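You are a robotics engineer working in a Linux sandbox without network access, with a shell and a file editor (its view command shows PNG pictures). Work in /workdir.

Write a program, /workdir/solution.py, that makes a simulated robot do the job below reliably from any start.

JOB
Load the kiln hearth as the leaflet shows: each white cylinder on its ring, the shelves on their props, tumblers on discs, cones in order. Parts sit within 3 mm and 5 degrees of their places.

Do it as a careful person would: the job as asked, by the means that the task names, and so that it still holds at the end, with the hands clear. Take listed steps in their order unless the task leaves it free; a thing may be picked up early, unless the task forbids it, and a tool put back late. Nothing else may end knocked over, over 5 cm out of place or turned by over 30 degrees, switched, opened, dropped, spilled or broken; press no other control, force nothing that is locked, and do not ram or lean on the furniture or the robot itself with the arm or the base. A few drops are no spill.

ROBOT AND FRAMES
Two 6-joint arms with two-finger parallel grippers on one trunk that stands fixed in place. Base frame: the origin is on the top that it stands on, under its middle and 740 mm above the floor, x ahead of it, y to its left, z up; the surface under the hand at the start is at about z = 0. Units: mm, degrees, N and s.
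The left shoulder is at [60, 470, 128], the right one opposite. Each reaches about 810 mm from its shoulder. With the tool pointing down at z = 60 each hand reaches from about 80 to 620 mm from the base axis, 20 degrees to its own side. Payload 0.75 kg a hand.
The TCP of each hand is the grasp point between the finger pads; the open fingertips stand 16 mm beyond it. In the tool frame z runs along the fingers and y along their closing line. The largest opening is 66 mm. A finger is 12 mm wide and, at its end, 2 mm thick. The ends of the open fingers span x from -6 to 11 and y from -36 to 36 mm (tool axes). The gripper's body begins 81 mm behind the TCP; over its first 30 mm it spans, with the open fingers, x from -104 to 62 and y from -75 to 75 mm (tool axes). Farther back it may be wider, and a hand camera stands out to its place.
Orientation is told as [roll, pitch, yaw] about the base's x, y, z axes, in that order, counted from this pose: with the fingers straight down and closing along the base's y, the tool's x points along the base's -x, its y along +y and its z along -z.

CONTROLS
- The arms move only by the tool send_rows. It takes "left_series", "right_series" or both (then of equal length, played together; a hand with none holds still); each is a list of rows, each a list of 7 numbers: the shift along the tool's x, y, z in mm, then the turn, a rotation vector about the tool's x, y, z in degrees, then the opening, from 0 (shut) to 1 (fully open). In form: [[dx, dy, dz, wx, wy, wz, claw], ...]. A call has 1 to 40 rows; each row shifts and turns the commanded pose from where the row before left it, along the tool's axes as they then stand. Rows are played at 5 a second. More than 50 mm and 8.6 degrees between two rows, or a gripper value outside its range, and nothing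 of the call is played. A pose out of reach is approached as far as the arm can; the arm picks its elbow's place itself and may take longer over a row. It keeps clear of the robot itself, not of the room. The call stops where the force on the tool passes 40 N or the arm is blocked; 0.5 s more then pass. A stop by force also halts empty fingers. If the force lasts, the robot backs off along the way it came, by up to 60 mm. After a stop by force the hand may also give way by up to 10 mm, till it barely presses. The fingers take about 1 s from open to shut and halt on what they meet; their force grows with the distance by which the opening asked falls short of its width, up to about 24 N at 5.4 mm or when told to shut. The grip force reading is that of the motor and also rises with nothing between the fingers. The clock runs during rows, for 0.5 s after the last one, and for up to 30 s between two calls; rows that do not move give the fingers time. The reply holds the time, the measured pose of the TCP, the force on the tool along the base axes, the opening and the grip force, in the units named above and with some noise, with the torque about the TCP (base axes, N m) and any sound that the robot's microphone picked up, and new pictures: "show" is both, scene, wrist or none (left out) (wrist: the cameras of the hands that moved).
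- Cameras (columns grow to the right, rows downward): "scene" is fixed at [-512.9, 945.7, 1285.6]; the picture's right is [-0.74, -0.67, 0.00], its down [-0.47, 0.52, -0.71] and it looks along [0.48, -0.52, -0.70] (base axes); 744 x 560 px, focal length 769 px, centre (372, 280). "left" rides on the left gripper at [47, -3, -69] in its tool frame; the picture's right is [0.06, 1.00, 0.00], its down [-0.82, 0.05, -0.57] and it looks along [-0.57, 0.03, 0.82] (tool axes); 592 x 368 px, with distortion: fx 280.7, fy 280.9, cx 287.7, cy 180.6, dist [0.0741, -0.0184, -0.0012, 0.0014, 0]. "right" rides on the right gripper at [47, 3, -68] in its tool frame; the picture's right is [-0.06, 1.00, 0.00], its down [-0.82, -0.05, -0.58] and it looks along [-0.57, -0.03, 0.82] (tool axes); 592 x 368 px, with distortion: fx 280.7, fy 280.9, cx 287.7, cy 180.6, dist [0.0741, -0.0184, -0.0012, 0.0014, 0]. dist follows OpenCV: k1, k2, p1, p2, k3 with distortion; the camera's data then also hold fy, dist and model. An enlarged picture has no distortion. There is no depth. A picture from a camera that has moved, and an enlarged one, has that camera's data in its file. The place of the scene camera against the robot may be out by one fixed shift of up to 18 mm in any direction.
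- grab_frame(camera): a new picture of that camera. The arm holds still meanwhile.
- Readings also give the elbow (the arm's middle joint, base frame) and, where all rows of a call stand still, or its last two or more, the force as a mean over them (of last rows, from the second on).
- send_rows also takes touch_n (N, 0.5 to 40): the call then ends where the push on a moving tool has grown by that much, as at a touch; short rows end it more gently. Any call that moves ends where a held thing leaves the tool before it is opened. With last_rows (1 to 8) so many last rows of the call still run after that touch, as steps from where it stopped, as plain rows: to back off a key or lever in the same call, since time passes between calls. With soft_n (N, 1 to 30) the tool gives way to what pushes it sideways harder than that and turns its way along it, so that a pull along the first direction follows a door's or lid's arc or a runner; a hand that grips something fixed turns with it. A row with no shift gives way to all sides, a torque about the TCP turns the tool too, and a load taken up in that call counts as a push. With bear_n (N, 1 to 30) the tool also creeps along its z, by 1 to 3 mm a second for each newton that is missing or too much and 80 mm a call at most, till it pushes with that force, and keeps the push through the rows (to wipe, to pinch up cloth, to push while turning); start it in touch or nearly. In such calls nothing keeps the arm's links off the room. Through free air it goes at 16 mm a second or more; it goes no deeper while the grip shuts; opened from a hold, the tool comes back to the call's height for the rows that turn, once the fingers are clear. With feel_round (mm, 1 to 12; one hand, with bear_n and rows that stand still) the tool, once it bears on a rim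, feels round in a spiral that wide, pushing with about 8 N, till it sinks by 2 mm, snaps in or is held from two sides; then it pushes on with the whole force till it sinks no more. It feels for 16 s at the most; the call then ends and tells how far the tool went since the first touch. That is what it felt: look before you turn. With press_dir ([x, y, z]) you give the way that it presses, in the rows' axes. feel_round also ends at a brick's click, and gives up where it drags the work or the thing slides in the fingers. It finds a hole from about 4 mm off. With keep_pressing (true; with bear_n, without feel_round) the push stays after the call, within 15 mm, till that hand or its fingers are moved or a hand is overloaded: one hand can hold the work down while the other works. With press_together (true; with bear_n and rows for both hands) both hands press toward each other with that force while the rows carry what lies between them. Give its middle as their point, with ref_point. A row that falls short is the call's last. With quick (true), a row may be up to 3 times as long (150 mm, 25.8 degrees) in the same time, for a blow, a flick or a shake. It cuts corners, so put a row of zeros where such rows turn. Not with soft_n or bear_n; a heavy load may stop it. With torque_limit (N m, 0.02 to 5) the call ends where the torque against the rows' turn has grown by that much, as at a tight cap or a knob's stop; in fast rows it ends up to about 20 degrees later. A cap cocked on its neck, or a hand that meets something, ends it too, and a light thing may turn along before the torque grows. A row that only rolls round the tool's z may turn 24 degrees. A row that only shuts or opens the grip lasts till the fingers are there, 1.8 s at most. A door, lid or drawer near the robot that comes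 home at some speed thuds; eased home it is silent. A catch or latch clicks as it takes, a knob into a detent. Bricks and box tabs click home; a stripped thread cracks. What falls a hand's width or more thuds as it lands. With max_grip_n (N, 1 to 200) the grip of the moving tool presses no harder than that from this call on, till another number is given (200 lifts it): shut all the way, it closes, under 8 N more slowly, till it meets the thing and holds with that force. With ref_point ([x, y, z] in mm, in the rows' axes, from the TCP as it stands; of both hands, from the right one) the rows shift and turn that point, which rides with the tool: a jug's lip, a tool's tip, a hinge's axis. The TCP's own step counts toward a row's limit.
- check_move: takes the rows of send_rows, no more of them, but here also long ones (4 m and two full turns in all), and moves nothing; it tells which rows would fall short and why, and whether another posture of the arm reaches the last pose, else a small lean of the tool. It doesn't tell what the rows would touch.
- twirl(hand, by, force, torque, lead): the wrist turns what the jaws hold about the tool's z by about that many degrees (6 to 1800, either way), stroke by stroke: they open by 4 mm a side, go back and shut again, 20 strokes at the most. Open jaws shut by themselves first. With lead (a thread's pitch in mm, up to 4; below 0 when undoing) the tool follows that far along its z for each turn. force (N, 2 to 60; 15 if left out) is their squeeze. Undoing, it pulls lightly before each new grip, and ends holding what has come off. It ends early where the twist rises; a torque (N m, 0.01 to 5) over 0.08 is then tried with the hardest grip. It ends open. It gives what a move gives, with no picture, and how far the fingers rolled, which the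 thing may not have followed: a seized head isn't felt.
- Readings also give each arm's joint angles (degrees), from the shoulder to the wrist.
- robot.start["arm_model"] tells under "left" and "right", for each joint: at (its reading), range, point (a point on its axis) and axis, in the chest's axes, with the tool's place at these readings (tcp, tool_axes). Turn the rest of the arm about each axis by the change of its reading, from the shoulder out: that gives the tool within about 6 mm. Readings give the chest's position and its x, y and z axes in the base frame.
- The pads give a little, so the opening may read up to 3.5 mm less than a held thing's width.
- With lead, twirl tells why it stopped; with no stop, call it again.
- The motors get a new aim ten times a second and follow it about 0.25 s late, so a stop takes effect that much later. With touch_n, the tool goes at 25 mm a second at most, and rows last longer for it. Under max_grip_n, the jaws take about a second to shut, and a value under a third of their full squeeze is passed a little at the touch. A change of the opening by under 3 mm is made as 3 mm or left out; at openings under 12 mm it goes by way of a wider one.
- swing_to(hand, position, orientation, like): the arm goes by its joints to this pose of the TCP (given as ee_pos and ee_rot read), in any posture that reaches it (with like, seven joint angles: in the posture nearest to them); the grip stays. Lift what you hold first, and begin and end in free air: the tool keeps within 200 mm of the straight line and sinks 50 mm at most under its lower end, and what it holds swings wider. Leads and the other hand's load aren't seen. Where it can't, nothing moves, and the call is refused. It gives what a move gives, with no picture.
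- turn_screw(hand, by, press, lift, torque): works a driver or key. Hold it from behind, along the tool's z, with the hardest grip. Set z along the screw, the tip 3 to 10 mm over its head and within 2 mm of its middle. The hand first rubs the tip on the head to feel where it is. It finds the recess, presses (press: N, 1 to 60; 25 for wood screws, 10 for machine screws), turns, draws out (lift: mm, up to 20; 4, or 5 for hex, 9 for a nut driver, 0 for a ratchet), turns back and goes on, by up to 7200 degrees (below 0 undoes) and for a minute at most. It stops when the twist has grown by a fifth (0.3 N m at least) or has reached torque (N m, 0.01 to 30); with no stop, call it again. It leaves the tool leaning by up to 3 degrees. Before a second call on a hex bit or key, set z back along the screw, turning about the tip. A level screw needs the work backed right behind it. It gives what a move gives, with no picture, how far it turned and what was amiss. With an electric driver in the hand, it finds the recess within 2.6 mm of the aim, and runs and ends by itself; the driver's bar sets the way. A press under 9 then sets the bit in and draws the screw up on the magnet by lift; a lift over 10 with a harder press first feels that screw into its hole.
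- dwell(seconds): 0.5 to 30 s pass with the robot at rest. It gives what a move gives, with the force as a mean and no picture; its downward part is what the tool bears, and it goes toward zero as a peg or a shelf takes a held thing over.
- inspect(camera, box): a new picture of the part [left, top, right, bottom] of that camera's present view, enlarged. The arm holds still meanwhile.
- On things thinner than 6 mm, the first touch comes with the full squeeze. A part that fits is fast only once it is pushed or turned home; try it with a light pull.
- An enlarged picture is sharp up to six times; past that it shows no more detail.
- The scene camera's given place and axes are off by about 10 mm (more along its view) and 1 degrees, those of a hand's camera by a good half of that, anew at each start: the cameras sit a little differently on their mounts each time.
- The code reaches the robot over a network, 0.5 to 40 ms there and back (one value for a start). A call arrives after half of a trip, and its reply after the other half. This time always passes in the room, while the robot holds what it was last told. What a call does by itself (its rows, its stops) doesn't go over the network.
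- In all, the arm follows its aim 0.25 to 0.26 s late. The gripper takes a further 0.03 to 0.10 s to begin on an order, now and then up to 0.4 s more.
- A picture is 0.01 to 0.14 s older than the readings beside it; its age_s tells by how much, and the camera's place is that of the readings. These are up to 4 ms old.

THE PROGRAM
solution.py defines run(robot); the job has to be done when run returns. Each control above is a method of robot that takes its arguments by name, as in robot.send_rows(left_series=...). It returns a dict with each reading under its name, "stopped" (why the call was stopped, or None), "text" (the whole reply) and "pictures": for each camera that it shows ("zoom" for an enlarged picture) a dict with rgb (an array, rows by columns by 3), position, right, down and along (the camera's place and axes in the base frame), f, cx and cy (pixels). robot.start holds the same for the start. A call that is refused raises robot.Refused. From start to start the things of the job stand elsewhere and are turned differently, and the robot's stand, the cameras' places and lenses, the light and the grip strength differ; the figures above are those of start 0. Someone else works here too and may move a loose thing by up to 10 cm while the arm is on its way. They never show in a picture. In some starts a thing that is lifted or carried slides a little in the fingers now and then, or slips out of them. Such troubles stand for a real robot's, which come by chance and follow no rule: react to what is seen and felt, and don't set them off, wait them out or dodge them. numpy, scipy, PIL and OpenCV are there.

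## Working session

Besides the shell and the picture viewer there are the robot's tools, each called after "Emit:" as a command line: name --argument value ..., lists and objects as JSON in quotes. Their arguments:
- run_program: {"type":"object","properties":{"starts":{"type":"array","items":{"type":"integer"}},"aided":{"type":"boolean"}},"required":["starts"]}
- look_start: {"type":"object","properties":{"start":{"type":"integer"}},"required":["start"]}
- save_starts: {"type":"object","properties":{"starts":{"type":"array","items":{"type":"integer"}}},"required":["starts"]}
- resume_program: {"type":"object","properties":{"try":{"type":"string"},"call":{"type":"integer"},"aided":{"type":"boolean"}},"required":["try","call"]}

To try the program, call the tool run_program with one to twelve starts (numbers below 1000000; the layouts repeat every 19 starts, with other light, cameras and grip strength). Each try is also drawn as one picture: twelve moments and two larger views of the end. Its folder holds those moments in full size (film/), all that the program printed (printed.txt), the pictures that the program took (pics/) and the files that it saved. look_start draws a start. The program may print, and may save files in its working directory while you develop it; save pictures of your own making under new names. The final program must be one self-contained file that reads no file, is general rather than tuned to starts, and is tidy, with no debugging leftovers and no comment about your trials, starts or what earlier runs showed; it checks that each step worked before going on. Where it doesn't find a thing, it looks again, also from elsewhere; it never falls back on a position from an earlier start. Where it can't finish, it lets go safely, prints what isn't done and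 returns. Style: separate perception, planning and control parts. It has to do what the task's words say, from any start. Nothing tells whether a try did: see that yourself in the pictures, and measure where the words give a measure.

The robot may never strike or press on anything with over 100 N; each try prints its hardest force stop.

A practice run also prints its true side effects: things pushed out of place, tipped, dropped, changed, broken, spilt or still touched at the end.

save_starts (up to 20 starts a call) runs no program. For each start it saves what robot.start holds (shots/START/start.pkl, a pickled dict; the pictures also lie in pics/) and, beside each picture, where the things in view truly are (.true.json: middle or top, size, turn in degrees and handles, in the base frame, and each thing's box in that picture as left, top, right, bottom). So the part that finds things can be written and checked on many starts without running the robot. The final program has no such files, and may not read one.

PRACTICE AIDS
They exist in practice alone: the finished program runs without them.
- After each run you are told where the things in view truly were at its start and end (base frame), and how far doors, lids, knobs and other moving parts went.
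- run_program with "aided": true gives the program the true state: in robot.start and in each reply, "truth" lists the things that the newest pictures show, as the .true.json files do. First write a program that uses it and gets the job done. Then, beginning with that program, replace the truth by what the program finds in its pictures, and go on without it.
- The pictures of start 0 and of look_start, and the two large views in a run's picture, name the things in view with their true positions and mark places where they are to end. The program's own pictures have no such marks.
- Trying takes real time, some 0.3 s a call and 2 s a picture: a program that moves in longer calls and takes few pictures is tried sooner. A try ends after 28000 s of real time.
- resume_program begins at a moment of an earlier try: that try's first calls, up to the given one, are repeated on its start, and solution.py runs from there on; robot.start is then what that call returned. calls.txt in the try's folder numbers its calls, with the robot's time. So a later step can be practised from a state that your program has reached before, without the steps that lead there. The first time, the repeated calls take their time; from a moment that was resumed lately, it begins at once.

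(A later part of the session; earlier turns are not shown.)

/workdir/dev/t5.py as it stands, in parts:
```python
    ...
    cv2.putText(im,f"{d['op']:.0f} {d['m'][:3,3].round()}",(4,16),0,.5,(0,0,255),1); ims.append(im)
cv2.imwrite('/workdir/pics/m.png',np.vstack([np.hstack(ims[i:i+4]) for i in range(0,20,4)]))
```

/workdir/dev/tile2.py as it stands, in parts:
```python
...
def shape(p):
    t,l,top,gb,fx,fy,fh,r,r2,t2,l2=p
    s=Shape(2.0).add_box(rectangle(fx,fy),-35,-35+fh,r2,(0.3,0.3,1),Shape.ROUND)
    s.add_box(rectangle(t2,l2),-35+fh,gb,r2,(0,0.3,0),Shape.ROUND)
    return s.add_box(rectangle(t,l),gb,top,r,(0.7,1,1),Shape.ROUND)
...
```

Emit:
run_program --starts '[420,421,422,423,424,425,426,427,428,429,430,431]' --aided false

```text
start 420: the program ran to its end; ended at 1084 s after 921 calls; force stops 0; side effects: none; picture: runs/066_start420/film.png
truly, at the start (base frame, mm): kiln hearth middle [357.0, 36.0, 23.0], turned -92.0 degrees; shelf prop middle [168.0, 314.0, 38.0], turned -113.0 degrees; shelf prop middle [199.0, 129.0, 38.0], turned -17.0 degrees; shelf prop middle [200.0, 349.0, 38.0], turned -180.0 degrees; shelf prop middle [272.0, 274.0, 47.0], turned 83.0 degrees; narrow porcelain cylinder middle [583.0, -307.0, 30.0], turned -55.0 degrees; medium porcelain cylinder middle [425.0, -347.0, 36.0], turned -169.0 degrees; wide porcelain cylinder middle [312.0, -257.0, 33.0], turned -157.0 degrees; kiln shelf middle [462.0, 325.0, 22.0], turned -90.0 degrees; firing disc middle [305.0, -177.0, 13.0], turned -90.0 degrees; dipped tumbler middle [392.0, -182.0, 35.0], turned -49.0 degrees; kiln shelf middle [372.0, 325.0, 22.0], turned -90.0 degrees; firing disc middle [260.0, -435.0, 4.0], turned -120.0 degrees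; dipped tumbler middle [382.0, -262.0, 35.0], turned -90.0 degrees; cone plaque middle [147.0, -184.0, 7.0], turned -130.0 degrees; witness cone middle [475.0, -278.0, 39.0], turned 175.0 degrees
truly, at the end (base frame, mm): kiln hearth middle [357.0, 36.0, 23.0], turned -92.0 degrees; shelf prop middle [419.0, 127.0, 79.0], turned 88.0 degrees; shelf prop middle [326.0, -57.0, 79.0], turned 88.0 degrees; shelf prop middle [332.0, 130.0, 79.0], turned -92.0 degrees; shelf prop middle [412.0, -61.0, 79.0], turned 88.0 degrees; narrow porcelain cylinder middle [330.0, 77.0, 76.0], turned -12.0 degrees; medium porcelain cylinder middle [328.0, 3.0, 73.0], turned -139.0 degrees; wide porcelain cylinder middle [414.0, 34.0, 70.0], turned 97.0 degrees; kiln shelf middle [330.0, 37.0, 121.0], turned -92.0 degrees; firing disc middle [413.0, -21.0, 130.0], turned -170.0 degrees; dipped tumbler middle [416.0, 87.0, 160.0], turned -6.0 degrees; kiln shelf middle [416.0, 35.0, 121.0], turned -92.0 degrees; firing disc middle [417.0, 88.0, 130.0], turned -137.0 degrees; dipped tumbler middle [413.0, -21.0, 160.0], turned 1.0 degrees; cone plaque middle [330.0, 77.0, 133.0], turned -92.0 degrees; witness cone middle [334.0, 111.0, 161.0], turned -93.0 degrees
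The hearth is loaded as the leaflet shows.

start 421: the program ran to its end; ended at 1814 s after 1383 calls; force stops 0; side effects: none; picture: runs/066_start421/film.png
truly, at the start (base frame, mm): kiln hearth middle [351.0, -69.0, 23.0], turned -89.0 degrees; shelf prop middle [161.0, 20.0, 38.0], turned -53.0 degrees; shelf prop middle [290.0, 74.0, 40.0], turned -85.0 degrees; shelf prop middle [174.0, 215.0, 38.0], turned 98.0 degrees; shelf prop middle [151.0, 283.0, 38.0], turned -152.0 degrees; narrow porcelain cylinder middle [295.0, -410.0, 39.0], turned -151.0 degrees; medium porcelain cylinder middle [675.0, -423.0, 27.0], turned 66.0 degrees; wide porcelain cylinder middle [246.0, -523.0, 25.0], turned 122.0 degrees; kiln shelf middle [462.0, 225.0, 22.0], turned -90.0 degrees; firing disc middle [111.0, -288.0, 4.0], turned 86.0 degrees; dipped tumbler middle [440.0, -303.0, 35.0], turned 103.0 degrees; kiln shelf middle [372.0, 225.0, 22.0], turned -90.0 degrees; firing disc middle [578.0, -458.0, 4.0], turned 50.0 degrees; dipped tumbler middle [382.0, -362.0, 35.0], turned -90.0 degrees; cone plaque middle [452.0, -238.0, 16.0], turned 179.0 degrees; witness cone middle [393.0, -451.0, 39.0], turned -5.0 degrees
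truly, at the end (base frame, mm): kiln hearth middle [351.0, -69.0, 23.0], turned -89.0 degrees; shelf prop middle [325.0, -163.0, 79.0], turned -89.0 degrees; shelf prop middle [410.0, -163.0, 79.0], turned -89.0 degrees; shelf prop middle [408.0, 26.0, 79.0], turned -89.0 degrees; shelf prop middle [322.0, 25.0, 79.0], turned 90.0 degrees; narrow porcelain cylinder middle [323.0, -29.0, 76.0], turned -91.0 degrees; medium porcelain cylinder middle [324.0, -103.0, 73.0], turned 123.0 degrees; wide porcelain cylinder middle [409.0, -69.0, 70.0], turned -43.0 degrees; kiln shelf middle [410.0, -69.0, 121.0], turned -89.0 degrees; firing disc middle [409.0, -13.0, 130.0], turned -18.0 degrees; dipped tumbler middle [408.0, -13.0, 160.0], turned 75.0 degrees; kiln shelf middle [324.0, -70.0, 121.0], turned -89.0 degrees; firing disc middle [411.0, -125.0, 130.0], turned 92.0 degrees; dipped tumbler middle [410.0, -124.0, 160.0], turned -91.0 degrees; witness cone middle [393.0, -451.0, 39.0], turned -5.0 degrees; witness cone middle [594.0, -332.0, 30.0], turned -33.0 degrees
Stopped: the plaque could not be brought to its place.
Not loaded: plaque, tile, yellow cone, pink cone, purple cone.

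start 422: the program ran to its end; ended at 1092 s after 918 calls; force stops 0; side effects: none; picture: runs/066_start422/film.png
truly, at the start (base frame, mm): kiln hearth middle [342.0, -73.0, 23.0], turned -101.0 degrees; shelf prop middle [169.0, 213.0, 38.0], turned -56.0 degrees; shelf prop middle [272.0, 114.0, 47.0], turned -179.0 degrees; shelf prop middle [166.0, 364.0, 38.0], turned 23.0 degrees; shelf prop middle [581.0, 296.0, 38.0], turned 32.0 degrees; narrow porcelain cylinder middle [334.0, -538.0, 30.0], turned 108.0 degrees; medium porcelain cylinder middle [393.0, -442.0, 36.0], turned 123.0 degrees; wide porcelain cylinder middle [421.0, -643.0, 24.0], turned -109.0 degrees; kiln shelf middle [462.0, 225.0, 22.0], turned -90.0 degrees; firing disc middle [565.0, -517.0, 4.0], turned -91.0 degrees; dipped tumbler middle [587.0, -384.0, 26.0], turned -134.0 degrees; kiln shelf middle [372.0, 225.0, 22.0], turned -90.0 degrees; firing disc middle [431.0, -269.0, 13.0], turned -13.0 degrees; dipped tumbler middle [382.0, -362.0, 35.0], turned -90.0 degrees; cone plaque middle [184.0, -313.0, 13.0], turned 18.0 degrees; witness cone middle [177.0, -419.0, 30.0], turned 89.0 degrees
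truly, at the end (base frame, mm): kiln hearth middle [342.0, -73.0, 23.0], turned -101.0 degrees; shelf prop middle [417.0, 8.0, 79.0], turned 80.0 degrees; shelf prop middle [381.0, -176.0, 79.0], turned -101.0 degrees; shelf prop middle [332.0, 25.0, 79.0], turned -100.0 degrees; shelf prop middle [297.0, -160.0, 79.0], turned -101.0 degrees; narrow porcelain cylinder middle [321.0, -28.0, 76.0], turned 24.0 degrees; medium porcelain cylinder middle [308.0, -101.0, 73.0], turned 176.0 degrees; wide porcelain cylinder middle [399.0, -83.0, 70.0], turned -44.0 degrees; kiln shelf middle [399.0, -83.0, 121.0], turned -100.0 degrees; firing disc middle [389.0, -138.0, 130.0], turned -36.0 degrees; dipped tumbler middle [409.0, -29.0, 160.0], turned -94.0 degrees; kiln shelf middle [315.0, -69.0, 121.0], turned -101.0 degrees; firing disc middle [409.0, -29.0, 130.0], turned -83.0 degrees; dipped tumbler middle [389.0, -138.0, 160.0], turned -10.0 degrees; cone plaque middle [321.0, -30.0, 133.0], turned -100.0 degrees; witness cone middle [327.0, 6.0, 161.0], turned 19.0 degrees
The hearth is loaded as the leaflet shows.

start 423: the program ran to its end; ended at 1456 s after 1124 calls; force stops 0; side effects: none; picture: runs/066_start423/film.png
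truly, at the start (base frame, mm): kiln hearth middle [340.0, 27.0, 23.0], turned -92.0 degrees; shelf prop middle [168.0, 243.0, 13.0], turned -117.0 degrees; shelf prop middle [272.0, 420.0, 47.0], turned 76.0 degrees; shelf prop middle [199.0, 537.0, 38.0], turned 162.0 degrees; shelf prop middle [298.0, 225.0, 47.0], turned 4.0 degrees; narrow porcelain cylinder middle [163.0, -167.0, 18.0], turned 88.0 degrees; medium porcelain cylinder middle [638.0, -260.0, 27.0], turned -88.0 degrees; wide porcelain cylinder middle [390.0, -154.0, 33.0], turned 0.0 degrees; kiln shelf middle [462.0, 325.0, 22.0], turned -90.0 degrees; firing disc middle [288.0, -216.0, 13.0], turned 31.0 degrees; dipped tumbler middle [567.0, -251.0, 26.0], turned -62.0 degrees; kiln shelf middle [372.0, 325.0, 22.0], turned -90.0 degrees; firing disc middle [442.0, -352.0, 13.0], turned 57.0 degrees; dipped tumbler middle [382.0, -262.0, 35.0], turned -90.0 degrees; cone plaque middle [96.0, -194.0, 7.0], turned -119.0 degrees; witness cone middle [411.0, -207.0, 39.0], turned 145.0 degrees
truly, at the end (base frame, mm): kiln hearth middle [340.0, 27.0, 23.0], turned -92.0 degrees; shelf prop middle [316.0, 122.0, 79.0], turned 88.0 degrees; shelf prop middle [394.0, -68.0, 79.0], turned 88.0 degrees; shelf prop middle [401.0, 118.0, 79.0], turned 88.0 degrees; shelf prop middle [309.0, -66.0, 79.0], turned 88.0 degrees; narrow porcelain cylinder middle [313.0, 68.0, 76.0], turned -88.0 degrees; medium porcelain cylinder middle [310.0, -6.0, 73.0], turned -31.0 degrees; wide porcelain cylinder middle [397.0, 25.0, 70.0], turned -31.0 degrees; kiln shelf middle [312.0, 28.0, 121.0], turned -92.0 degrees; firing disc middle [396.0, -30.0, 130.0], turned -62.0 degrees; dipped tumbler middle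 [400.0, 80.0, 160.0], turned -93.0 degrees; kiln shelf middle [398.0, 25.0, 121.0], turned 88.0 degrees; firing disc middle [400.0, 79.0, 130.0], turned 17.0 degrees; dipped tumbler middle [396.0, -30.0, 160.0], turned -19.0 degrees; cone plaque middle [314.0, 68.0, 133.0], turned -92.0 degrees; witness cone middle [313.0, 100.0, 161.0], turned 148.0 degrees
The hearth is loaded as the leaflet shows.

start 424: the program ran to its end; ended at 1375 s after 1072 calls; force stops 0; side effects: none; picture: runs/066_start424/film.png
truly, at the start (base frame, mm): kiln hearth middle [354.0, 44.0, 23.0], turned -87.0 degrees; shelf prop middle [220.0, 424.0, 47.0], turned -172.0 degrees; shelf prop middle [160.0, 278.0, 38.0], turned 140.0 degrees; shelf prop middle [177.0, 163.0, 38.0], turned -87.0 degrees; shelf prop middle [670.0, 405.0, 38.0], turned 99.0 degrees; narrow porcelain cylinder middle [634.0, -298.0, 30.0], turned 93.0 degrees; medium porcelain cylinder middle [290.0, -350.0, 36.0], turned -3.0 degrees; wide porcelain cylinder middle [368.0, -363.0, 33.0], turned -122.0 degrees; kiln shelf middle [462.0, 325.0, 22.0], turned -90.0 degrees; firing disc middle [288.0, -196.0, 13.0], turned -90.0 degrees; dipped tumbler middle [459.0, -318.0, 35.0], turned -91.0 degrees; kiln shelf middle [372.0, 325.0, 22.0], turned -90.0 degrees; firing disc middle [429.0, -150.0, 13.0], turned -43.0 degrees; dipped tumbler middle [382.0, -262.0, 35.0], turned -90.0 degrees; cone plaque middle [500.0, -482.0, 7.0], turned -28.0 degrees; witness cone middle [574.0, -313.0, 30.0], turned 2.0 degrees
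truly, at the end (base frame, mm): kiln hearth middle [354.0, 44.0, 23.0], turned -87.0 degrees; shelf prop middle [417.0, -46.0, 79.0], turned -87.0 degrees; shelf prop middle [331.0, -52.0, 79.0], turned -87.0 degrees; shelf prop middle [406.0, 140.0, 79.0], turned 93.0 degrees; shelf prop middle [320.0, 136.0, 79.0], turned -86.0 degrees; narrow porcelain cylinder middle [323.0, 81.0, 76.0], turned 141.0 degrees; medium porcelain cylinder middle [327.0, 9.0, 73.0], turned -73.0 degrees; wide porcelain cylinder middle [413.0, 48.0, 70.0], turned 172.0 degrees; kiln shelf middle [327.0, 43.0, 121.0], turned -87.0 degrees; firing disc middle [409.0, 102.0, 130.0], turned -100.0 degrees; dipped tumbler middle [409.0, 103.0, 160.0], turned -138.0 degrees; kiln shelf middle [413.0, 47.0, 121.0], turned -87.0 degrees; firing disc middle [416.0, -8.0, 130.0], turned -41.0 degrees; dipped tumbler middle [415.0, -7.0, 160.0], turned -138.0 degrees; cone plaque middle [324.0, 83.0, 133.0], turned -87.0 degrees; witness cone middle [321.0, 119.0, 161.0], turned 32.0 degrees
The hearth is loaded as the leaflet shows.

start 425: the program ran to its end; ended at 1329 s after 1173 calls; force stops 0; side effects: none; picture: runs/066_start425/film.png
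truly, at the start (base frame, mm): kiln hearth middle [355.0, -70.0, 23.0], turned -90.0 degrees; shelf prop middle [250.0, 106.0, 47.0], turned -59.0 degrees; shelf prop middle [136.0, 301.0, 38.0], turned -54.0 degrees; shelf prop middle [198.0, 40.0, 38.0], turned -113.0 degrees; shelf prop middle [166.0, 202.0, 38.0], turned 55.0 degrees; narrow porcelain cylinder middle [479.0, -431.0, 39.0], turned -69.0 degrees; medium porcelain cylinder middle [372.0, -298.0, 36.0], turned 89.0 degrees; wide porcelain cylinder middle [451.0, -316.0, 33.0], turned -160.0 degrees; kiln shelf middle [462.0, 225.0, 22.0], turned -90.0 degrees; firing disc middle [305.0, -277.0, 13.0], turned -90.0 degrees; dipped tumbler middle [386.0, -578.0, 26.0], turned -178.0 degrees; kiln shelf middle [372.0, 225.0, 22.0], turned -90.0 degrees; firing disc middle [306.0, -499.0, 12.0], turned -76.0 degrees; dipped tumbler middle [382.0, -362.0, 35.0], turned -90.0 degrees; cone plaque middle [242.0, -287.0, 16.0], turned -90.0 degrees; witness cone middle [101.0, -260.0, 30.0], turned -148.0 degrees
truly, at the end (base frame, mm): kiln hearth middle [355.0, -70.0, 23.0], turned -90.0 degrees; shelf prop middle [328.0, -163.0, 79.0], turned -90.0 degrees; shelf prop middle [412.0, 25.0, 79.0], turned 90.0 degrees; shelf prop middle [413.0, -163.0, 79.0], turned 90.0 degrees; shelf prop middle [327.0, 24.0, 79.0], turned -90.0 degrees; narrow porcelain cylinder middle [328.0, -30.0, 76.0], turned -55.0 degrees; medium porcelain cylinder middle [327.0, -103.0, 73.0], turned 103.0 degrees; wide porcelain cylinder middle [413.0, -70.0, 70.0], turned 173.0 degrees; kiln shelf middle [414.0, -70.0, 121.0], turned -90.0 degrees; firing disc middle [414.0, -125.0, 130.0], turned -164.0 degrees; dipped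 tumbler middle [413.0, -14.0, 160.0], turned -8.0 degrees; kiln shelf middle [326.0, -70.0, 121.0], turned -90.0 degrees; firing disc middle [413.0, -15.0, 130.0], turned 134.0 degrees; dipped tumbler middle [414.0, -125.0, 160.0], turned -12.0 degrees; cone plaque middle [326.0, -30.0, 133.0], turned -90.0 degrees; witness cone middle [324.0, 1.0, 161.0], turned 150.0 degrees
The hearth is loaded as the leaflet shows.

start 426: the program ran to its end; ended at 1274 s after 1026 calls; force stops 0; side effects: none; picture: runs/066_start426/film.png
truly, at the start (base frame, mm): kiln hearth middle [340.0, 35.0, 23.0], turned -83.0 degrees; shelf prop middle [241.0, 437.0, 47.0], turned -30.0 degrees; shelf prop middle [174.0, 188.0, 38.0], turned -178.0 degrees; shelf prop middle [646.0, 315.0, 38.0], turned -113.0 degrees; shelf prop middle [265.0, 302.0, 47.0], turned 127.0 degrees; narrow porcelain cylinder middle [350.0, -451.0, 30.0], turned -74.0 degrees; medium porcelain cylinder middle [574.0, -344.0, 27.0], turned 8.0 degrees; wide porcelain cylinder middle [450.0, -230.0, 33.0], turned 83.0 degrees; kiln shelf middle [462.0, 325.0, 22.0], turned -90.0 degrees; firing disc middle [600.0, -263.0, 4.0], turned 39.0 degrees; dipped tumbler middle [413.0, -152.0, 35.0], turned 58.0 degrees; kiln shelf middle [372.0, 325.0, 22.0], turned -90.0 degrees; firing disc middle [287.0, -343.0, 13.0], turned -56.0 degrees; dipped tumbler middle [382.0, -262.0, 35.0], turned -90.0 degrees; cone plaque middle [227.0, -508.0, 7.0], turned -95.0 degrees; witness cone middle [227.0, -207.0, 39.0], turned 91.0 degrees
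truly, at the end (base frame, mm): kiln hearth middle [340.0, 35.0, 23.0], turned -83.0 degrees; shelf prop middle [409.0, -51.0, 79.0], turned 97.0 degrees; shelf prop middle [386.0, 136.0, 79.0], turned 97.0 degrees; shelf prop middle [300.0, 125.0, 79.0], turned 97.0 degrees; shelf prop middle [324.0, -62.0, 79.0], turned -83.0 degrees; narrow porcelain cylinder middle [308.0, 71.0, 76.0], turned 124.0 degrees; medium porcelain cylinder middle [317.0, -2.0, 73.0], turned 45.0 degrees; wide porcelain cylinder middle [398.0, 42.0, 70.0], turned 34.0 degrees; kiln shelf middle [398.0, 43.0, 121.0], turned -83.0 degrees; firing disc middle [405.0, -11.0, 130.0], turned 84.0 degrees; dipped tumbler middle [391.0, 97.0, 160.0], turned 3.0 degrees; kiln shelf middle [314.0, 30.0, 121.0], turned 97.0 degrees; firing disc middle [391.0, 97.0, 130.0], turned -128.0 degrees; dipped tumbler middle [405.0, -12.0, 160.0], turned -143.0 degrees; cone plaque middle [307.0, 70.0, 133.0], turned -83.0 degrees; witness cone middle [301.0, 106.0, 161.0], turned 37.0 degrees
The hearth is loaded as the leaflet shows.

start 427: the program ran to its end; ended at 1284 s after 1104 calls; force stops 0; side effects: none; picture: runs/066_start427/film.png
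truly, at the start (base frame, mm): kiln hearth middle [338.0, -56.0, 23.0], turned -93.0 degrees; shelf prop middle [169.0, 61.0, 38.0], turned -34.0 degrees; shelf prop middle [157.0, 323.0, 38.0], turned 31.0 degrees; shelf prop middle [272.0, 137.0, 47.0], turned -69.0 degrees; shelf prop middle [296.0, 266.0, 47.0], turned -155.0 degrees; narrow porcelain cylinder middle [447.0, -311.0, 39.0], turned -59.0 degrees; medium porcelain cylinder middle [301.0, -288.0, 36.0], turned 24.0 degrees; wide porcelain cylinder middle [370.0, -521.0, 29.0], turned 91.0 degrees; kiln shelf middle [462.0, 225.0, 22.0], turned -90.0 degrees; firing disc middle [113.0, -300.0, 4.0], turned -39.0 degrees; dipped tumbler middle [563.0, -334.0, 26.0], turned -41.0 degrees; kiln shelf middle [372.0, 225.0, 22.0], turned -90.0 degrees; firing disc middle [305.0, -362.0, 13.0], turned -90.0 degrees; dipped tumbler middle [382.0, -362.0, 35.0], turned -90.0 degrees; cone plaque middle [250.0, -579.0, 7.0], turned 156.0 degrees; witness cone middle [459.0, -461.0, 39.0], turned 24.0 degrees
truly, at the end (base frame, mm): kiln hearth middle [338.0, -56.0, 23.0], turned -93.0 degrees; shelf prop middle [392.0, -152.0, 79.0], turned -93.0 degrees; shelf prop middle [315.0, 39.0, 79.0], turned 87.0 degrees; shelf prop middle [401.0, 36.0, 79.0], turned 87.0 degrees; shelf prop middle [305.0, -148.0, 79.0], turned -93.0 degrees; narrow porcelain cylinder middle [312.0, -15.0, 76.0], turned -48.0 degrees; medium porcelain cylinder middle [308.0, -88.0, 73.0], turned 41.0 degrees; wide porcelain cylinder middle [396.0, -58.0, 70.0], turned -158.0 degrees; kiln shelf middle [396.0, -60.0, 121.0], turned -93.0 degrees; firing disc middle [394.0, -114.0, 130.0], turned 126.0 degrees; dipped tumbler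 middle [399.0, -4.0, 160.0], turned -29.0 degrees; kiln shelf middle [309.0, -53.0, 121.0], turned -93.0 degrees; firing disc middle [398.0, -5.0, 130.0], turned 0.0 degrees; dipped tumbler middle [395.0, -114.0, 160.0], turned -110.0 degrees; cone plaque middle [312.0, -14.0, 133.0], turned -93.0 degrees; witness cone middle [312.0, 21.0, 161.0], turned 26.0 degrees
The hearth is loaded as the leaflet shows.

start 428: the program ran to its end; ended at 1493 s after 1207 calls; force stops 0; side effects: none; picture: runs/066_start428/film.png
truly, at the start (base frame, mm): kiln hearth middle [343.0, 90.0, 23.0], turned -92.0 degrees; shelf prop middle [239.0, 598.0, 38.0], turned -9.0 degrees; shelf prop middle [142.0, 357.0, 38.0], turned 80.0 degrees; shelf prop middle [296.0, 253.0, 47.0], turned -86.0 degrees; shelf prop middle [200.0, 126.0, 38.0], turned 173.0 degrees; narrow porcelain cylinder middle [300.0, -294.0, 39.0], turned -6.0 degrees; medium porcelain cylinder middle [174.0, -356.0, 27.0], turned 143.0 degrees; wide porcelain cylinder middle [414.0, -390.0, 24.0], turned -5.0 degrees; kiln shelf middle [462.0, 375.0, 22.0], turned -90.0 degrees; firing disc middle [99.0, -184.0, 4.0], turned 47.0 degrees; dipped tumbler middle [456.0, -211.0, 35.0], turned -26.0 degrees; kiln shelf middle [372.0, 375.0, 22.0], turned -90.0 degrees; firing disc middle [252.0, -385.0, 4.0], turned -86.0 degrees; dipped tumbler middle [382.0, -212.0, 35.0], turned -90.0 degrees; cone plaque middle [242.0, -137.0, 16.0], turned -90.0 degrees; witness cone middle [294.0, -94.0, 39.0], turned 48.0 degrees
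truly, at the end (base frame, mm): kiln hearth middle [343.0, 90.0, 23.0], turned -92.0 degrees; shelf prop middle [318.0, 185.0, 79.0], turned -92.0 degrees; shelf prop middle [404.0, 181.0, 79.0], turned -92.0 degrees; shelf prop middle [398.0, -7.0, 79.0], turned 88.0 degrees; shelf prop middle [312.0, -3.0, 79.0], turned -92.0 degrees; narrow porcelain cylinder middle [316.0, 131.0, 76.0], turned -39.0 degrees; medium porcelain cylinder middle [314.0, 55.0, 73.0], turned 9.0 degrees; wide porcelain cylinder middle [401.0, 88.0, 70.0], turned -33.0 degrees; kiln shelf middle [402.0, 88.0, 121.0], turned 88.0 degrees; firing disc middle [399.0, 32.0, 130.0], turned -15.0 degrees; dipped tumbler middle [403.0, 142.0, 160.0], turned -65.0 degrees; kiln shelf middle [316.0, 91.0, 121.0], turned -92.0 degrees; firing disc middle [403.0, 143.0, 130.0], turned -43.0 degrees; dipped tumbler middle [399.0, 33.0, 160.0], turned -122.0 degrees; cone plaque middle [317.0, 131.0, 133.0], turned -92.0 degrees; witness cone middle [316.0, 163.0, 161.0], turned 149.0 degrees
The hearth is loaded as the leaflet shows.

start 429: the program ran to its end; ended at 1205 s after 1056 calls; force stops 0; side effects: none; picture: runs/066_start429/film.png
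truly, at the start (base frame, mm): kiln hearth middle [345.0, -85.0, 23.0], turned -92.0 degrees; shelf prop middle [249.0, 106.0, 47.0], turned -128.0 degrees; shelf prop middle [291.0, 279.0, 47.0], turned -81.0 degrees; shelf prop middle [165.0, 296.0, 38.0], turned -163.0 degrees; shelf prop middle [241.0, 189.0, 47.0], turned 28.0 degrees; narrow porcelain cylinder middle [201.0, -290.0, 39.0], turned -112.0 degrees; medium porcelain cylinder middle [500.0, -426.0, 32.0], turned -171.0 degrees; wide porcelain cylinder middle [443.0, -283.0, 33.0], turned -91.0 degrees; kiln shelf middle [462.0, 225.0, 22.0], turned -90.0 degrees; firing disc middle [283.0, -276.0, 13.0], turned -91.0 degrees; dipped tumbler middle [360.0, -278.0, 35.0], turned -91.0 degrees; kiln shelf middle [372.0, 225.0, 22.0], turned -90.0 degrees; firing disc middle [389.0, -495.0, 13.0], turned -174.0 degrees; dipped tumbler middle [358.0, -363.0, 35.0], turned -91.0 degrees; cone plaque middle [319.0, -451.0, 16.0], turned 106.0 degrees; witness cone middle [242.0, -356.0, 39.0], turned -97.0 degrees
truly, at the end (base frame, mm): kiln hearth middle [345.0, -85.0, 23.0], turned -92.0 degrees; shelf prop middle [400.0, -181.0, 79.0], turned 88.0 degrees; shelf prop middle [405.0, 7.0, 79.0], turned 88.0 degrees; shelf prop middle [320.0, 9.0, 79.0], turned -92.0 degrees; shelf prop middle [314.0, -178.0, 79.0], turned -92.0 degrees; narrow porcelain cylinder middle [318.0, -45.0, 76.0], turned 171.0 degrees; medium porcelain cylinder middle [315.0, -118.0, 73.0], turned -127.0 degrees; wide porcelain cylinder middle [403.0, -88.0, 70.0], turned -78.0 degrees; kiln shelf middle [404.0, -87.0, 121.0], turned -92.0 degrees; firing disc middle [401.0, -142.0, 130.0], turned -106.0 degrees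; dipped tumbler middle [406.0, -33.0, 160.0], turned 150.0 degrees; kiln shelf middle [318.0, -85.0, 121.0], turned -92.0 degrees; firing disc middle [406.0, -32.0, 130.0], turned -27.0 degrees; dipped tumbler middle [401.0, -143.0, 160.0], turned -5.0 degrees; cone plaque middle [318.0, -44.0, 133.0], turned -92.0 degrees; witness cone middle [318.0, -12.0, 161.0], turned 148.0 degrees
The hearth is loaded as the leaflet shows.

start 430: the program ran to its end; ended at 1162 s after 997 calls; force stops 0; side effects: none; picture: runs/066_start430/film.png
truly, at the start (base frame, mm): kiln hearth middle [341.0, 12.0, 23.0], turned -91.0 degrees; shelf prop middle [263.0, 452.0, 47.0], turned -45.0 degrees; shelf prop middle [281.0, 296.0, 47.0], turned 73.0 degrees; shelf prop middle [165.0, 154.0, 38.0], turned 52.0 degrees; narrow porcelain cylinder middle [405.0, -358.0, 39.0], turned -171.0 degrees; medium porcelain cylinder middle [443.0, -238.0, 36.0], turned 168.0 degrees; wide porcelain cylinder middle [562.0, -410.0, 24.0], turned 110.0 degrees; kiln shelf middle [462.0, 325.0, 22.0], turned -90.0 degrees; firing disc middle [524.0, -260.0, 9.0], turned -96.0 degrees; dipped tumbler middle [196.0, -249.0, 30.0], turned 104.0 degrees; kiln shelf middle [372.0, 325.0, 22.0], turned -90.0 degrees; firing disc middle [283.0, -189.0, 13.0], turned -9.0 degrees; dipped tumbler middle [382.0, -262.0, 35.0], turned -90.0 degrees; cone plaque middle [92.0, -244.0, 7.0], turned -83.0 degrees; witness cone middle [170.0, -175.0, 2.0], turned 103.0 degrees; witness cone middle [475.0, -315.0, 39.0], turned -159.0 degrees
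truly, at the end (base frame, mm): kiln hearth middle [341.0, 12.0, 23.0], turned -91.0 degrees; shelf prop middle [396.0, -83.0, 79.0], turned 89.0 degrees; shelf prop middle [310.0, -81.0, 79.0], turned 89.0 degrees; shelf prop middle [316.0, 107.0, 79.0], turned 89.0 degrees; shelf prop middle [401.0, 104.0, 79.0], turned 89.0 degrees; narrow porcelain cylinder middle [314.0, 52.0, 76.0], turned 155.0 degrees; medium porcelain cylinder middle [312.0, -22.0, 73.0], turned 121.0 degrees; wide porcelain cylinder middle [398.0, 10.0, 70.0], turned 157.0 degrees; kiln shelf middle [313.0, 13.0, 121.0], turned -91.0 degrees; firing disc middle [397.0, -44.0, 130.0], turned -62.0 degrees; dipped tumbler middle [400.0, 67.0, 160.0], turned -47.0 degrees; kiln shelf middle [399.0, 11.0, 121.0], turned -91.0 degrees; firing disc middle [400.0, 66.0, 130.0], turned -140.0 degrees; dipped tumbler middle [397.0, -45.0, 160.0], turned -4.0 degrees; cone plaque middle [314.0, 52.0, 133.0], turned -92.0 degrees; witness cone middle [317.0, 86.0, 161.0], turned -92.0 degrees
The hearth is loaded as the leaflet shows.

start 431: the program ran to its end; ended at 1510 s after 1250 calls; force stops 0; side effects: none; picture: runs/066_start431/film.png
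truly, at the start (base frame, mm): kiln hearth middle [357.0, -67.0, 23.0], turned -84.0 degrees; shelf prop middle [309.0, 335.0, 47.0], turned -15.0 degrees; shelf prop middle [163.0, 355.0, 38.0], turned 111.0 degrees; shelf prop middle [178.0, 176.0, 38.0], turned -135.0 degrees; shelf prop middle [300.0, 207.0, 47.0], turned -30.0 degrees; narrow porcelain cylinder middle [298.0, -469.0, 39.0], turned 37.0 degrees; medium porcelain cylinder middle [283.0, -568.0, 27.0], turned -97.0 degrees; wide porcelain cylinder middle [601.0, -494.0, 24.0], turned -56.0 degrees; kiln shelf middle [462.0, 225.0, 22.0], turned -90.0 degrees; firing disc middle [315.0, -338.0, 13.0], turned 81.0 degrees; dipped tumbler middle [625.0, -351.0, 26.0], turned -3.0 degrees; kiln shelf middle [372.0, 225.0, 22.0], turned -90.0 degrees; firing disc middle [501.0, -583.0, 4.0], turned -155.0 degrees; dipped tumbler middle [382.0, -362.0, 35.0], turned -90.0 degrees; cone plaque middle [200.0, -306.0, 13.0], turned -65.0 degrees; witness cone middle [84.0, -278.0, 30.0], turned -49.0 degrees
truly, at the end (base frame, mm): kiln hearth middle [357.0, -67.0, 23.0], turned -84.0 degrees; shelf prop middle [404.0, 34.0, 79.0], turned 97.0 degrees; shelf prop middle [319.0, 23.0, 79.0], turned -84.0 degrees; shelf prop middle [340.0, -162.0, 79.0], turned -84.0 degrees; shelf prop middle [426.0, -154.0, 79.0], turned -84.0 degrees; narrow porcelain cylinder middle [325.0, -30.0, 76.0], turned -51.0 degrees; medium porcelain cylinder middle [334.0, -104.0, 73.0], turned -20.0 degrees; wide porcelain cylinder middle [415.0, -60.0, 70.0], turned -4.0 degrees; kiln shelf middle [416.0, -61.0, 121.0], turned -84.0 degrees; firing disc middle [409.0, -7.0, 130.0], turned -127.0 degrees; dipped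 tumbler middle [409.0, -6.0, 160.0], turned 1.0 degrees; kiln shelf middle [330.0, -70.0, 121.0], turned -84.0 degrees; firing disc middle [423.0, -116.0, 130.0], turned -65.0 degrees; dipped tumbler middle [423.0, -115.0, 160.0], turned -90.0 degrees; cone plaque middle [326.0, -30.0, 133.0], turned -84.0 degrees; witness cone middle [321.0, 1.0, 161.0], turned 156.0 degrees
The hearth is loaded as the leaflet shows.
```

View /workdir/runs/066_start421/film.png

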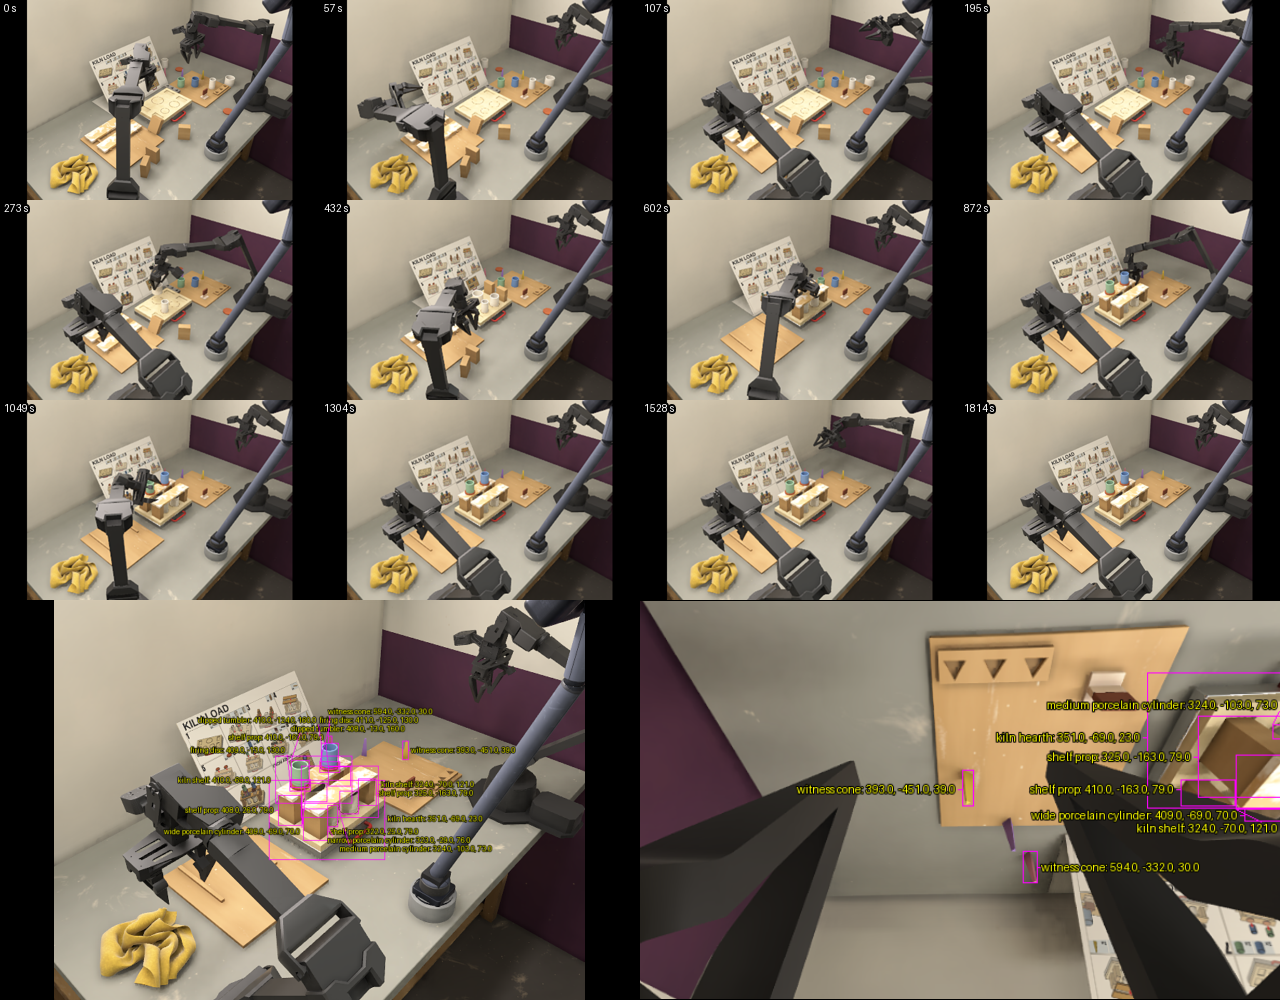

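```bash
cd /workdir; ls runs/066_start421 runs/066_start421/film; ls runs/066_start421/pics | wc -l; ls runs/066_start421/pics | tail -5; sed -n '700,705p' runs/066_start421/calls.txt | cut -c1-250; grep -n -i -E "stop|left the tool|refus" runs/066_start421/calls.txt | cut -c1-200 | head -30
```

```text
runs/066_start421:
calls.txt
film
film.png
pics
printed.txt
solution.py

runs/066_start421/film:
00_0s.png
01_57s.png
02_107s.png
03_195s.png
04_273s.png
05_432s.png
06_602s.png
07_872s.png
08_1049s.png
09_1304s.png
10_1528s.png
11_1814s.png
1654
996_zoom.png
997_zoom.json
997_zoom.png
999_zoom.json
999_zoom.png
700 802.3 s send_rows
701 805.2 s send_rows
702 805.3 s inspect
703 805.3 s inspect
704 805.3 s inspect
705 805.4 s inspect
```

```bash
cd /workdir; awk '$2>855 && $2<1120' runs/066_start421/calls.txt | awk '{printf "%s:%s:%s ", $1,$2,substr($4,1,1)}'; echo; python - <<'EOF'
import json,glob,os,re
fs=sorted(glob.glob('/workdir/runs/066_start421/pics/*.json'),key=lambda f:int(os.path.basename(f).split('_')[0]))
print(len(fs)); print(open(fs[400]).read()[:800]); print([os.path.basename(f) for f in fs[395:410]])
EOF
```

```text
735:855.6:s 736:865.8:s 737:865.9:i 738:866.0:i 739:866.0:i 740:868.1:s 741:868.1:i 742:869.3:s 743:871.6:s 744:871.6:i 745:872.9:s 746:874.0:s 747:875.1:s 748:876.7:s 749:878.0:s 750:879.3:s 751:881.9:s 752:888.0:s 753:891.5:s 754:891.5:i 755:891.6:i 756:891.6:i 757:891.6:i 758:895.8:s 759:898.7:s 760:898.7:i 761:898.8:i 762:898.8:i 763:898.8:i 764:902.3:s 765:912.3:s 766:912.4:i 767:912.5:i 768:912.5:i 769:914.6:s 770:914.6:i 771:915.8:s 772:918.3:s 773:918.3:i 774:919.8:s 775:920.9:s 776:922.4:s 777:923.7:s 778:925.5:s 779:928.0:s 780:934.0:s 781:937.6:s 782:937.6:i 783:937.6:i 784:937.6:i 785:937.7:i 786:941.6:s 787:944.5:s 788:944.6:i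 789:944.6:i 790:944.6:i 791:944.6:i 792:948.0:s 793:957.3:s 794:957.3:i 795:957.4:i 796:957.4:i 797:959.5:s 798:959.5:i 799:960.7:s 800:963.2:s 801:963.2:i 802:964.7:s 803:966.0:s 804:967.5:s 805:968.8:s 806:970.6:s 807:973.1:s 808:979.1:s 809:982.6:s 810:982.7:i 811:982.7:i 812:982.7:i 813:982.8:i 814:986.8:s 815:989.8:s 816:989.8:i 817:989.8:i 818:989.8:i 819:989.9:i 820:993.3:s 821:1003.1:s 822:1003.2:i 823:1005.8:s 824:1008.7:s 825:1008.8:i 826:1008.8:i 827:1008.8:i 828:1008.9:i 829:1011.2:s 830:1011.3:i 831:1011.3:i 832:1011.3:i 833:1011.3:i 834:1016.7:s 835:1016.7:i 836:1016.8:i 837:1016.8:i 838:1016.9:i 839:1049.4:s 840:1049.5:i 841:1049.5:i 842:1049.5:i 843:1049.5:i 844:1053.5:s 845:1056.5:s 846:1056.5:i 847:1056.6:i 848:1056.6:i 849:1056.6:i 850:1060.1:s 851:1070.4:s 852:1070.5:i 853:1070.5:i 854:1070.6:i 855:1072.7:s 856:1072.7:i 857:1074.1:s 858:1075.2:s 859:1077.7:s 860:1077.8:i 861:1079.3:s 862:1080.8:s 863:1082.3:s 864:1084.0:s 865:1085.8:s 866:1087.5:s 867:1089.5:s 868:1091.2:s 869:1092.5:s 870:1095.0:s 871:1097.4:s 872:1097.5:i 873:1097.5:i 874:1097.5:i 875:1097.5:i 876:1099.9:s 877:1099.9:i 878:1100.0:i 879:1100.0:i 880:1100.0:i 881:1104.2:s 882:1104.2:i 883:1104.3:i 884:1104.3:i 885:1104.3:i 886:1112.4:s 887:1112.4:i 888:1112.5:i 889:1112.5:i 890:1112.5:i 891:1116.6:s 892:1119.6:s 893:1119.6:i 894:1119.6:i 895:1119.6:i 896:1119.7:i 
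827
{"position": [275.5, -259.9, 282.9], "right": [-0.1083, 0.7437, 0.6597], "down": [0.9214, -0.174, 0.3475], "along": [0.3733, 0.6454, -0.6665], "f": 585.2, "cx": 573.0, "cy": 365.7, "age_s": 0.038}
['764_zoom.json', '773_zoom.json', '774_zoom.json', '775_zoom.json', '776_zoom.json', '779_zoom.json', '780_zoom.json', '781_zoom.json', '782_zoom.json', '785_zoom.json', '786_zoom.json', '787_zoom.json', '789_zoom.json', '793_zoom.json', '803_zoom.json']
```

```bash
cd /workdir; ls runs/066_start421/pics/*.png | sed 's/.*\///;s/_.*//' | sort -n | awk '$1>770 && $1<960' | tr '\n' ' '; echo; ls runs/066_start421/pics/*.png | sed 's/.*\///;s/_.*//' | sort -n | tail -1;  grep -c inspect runs/066_start421/calls.txt; grep -n . runs/066_start421/calls.txt | awk '$4!="inspect" && $4!="send_rows"' | head
```

```text
773 774 775 776 779 780 781 782 785 786 787 789 793 803 804 805 806 809 810 811 812 815 816 817 819 823 832 833 834 835 838 839 840 841 844 845 846 848 851 861 862 863 864 867 868 869 870 873 876 877 878 879 881 882 883 884 886 887 888 889 892 893 894 895 898 899 900 901 904 905 906 908 912 924 925 926 927 929 930 931 932 934 935 936 937 940 941 942 943 946 947 948 949 952 953 954 955 957 958 959 
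1444
824
1:1 1.3 s swing_to
2:2 2.0 s swing_to
```

```bash
cd /workdir; cat > dev/mont.py <<'EOF'
import sys,cv2,glob,numpy as np
run=sys.argv[1]; ims=[]
for n in sys.argv[2:]:
    f=glob.glob(f'/workdir/runs/{run}/pics/{n}_*.png')+glob.glob(f'/workdir/runs/{run}/pics/{int(n):03d}_*.png')
    if not f: continue
    im=cv2.imread(f[0]); h,w=im.shape[:2]; s=min(400/w,330/h); im=cv2.resize(im,None,fx=s,fy=s,interpolation=cv2.INTER_AREA)
    c=np.zeros((330,400,3),np.uint8); c[:im.shape[0],:im.shape[1]]=im
    cv2.putText(c,n,(4,16),0,0.55,(0,255,255),2); ims.append(c)
while len(ims)%4: ims.append(np.zeros((330,400,3),np.uint8))
cv2.imwrite('/workdir/pics/m.png',np.vstack([np.hstack(ims[i:i+4]) for i in range(0,len(ims),4)]))
EOF
python dev/mont.py 066_start421 785 786 787 789 793 815 819 823 844 848 851 873 904 905 908 912
```

```text
(no output)
```

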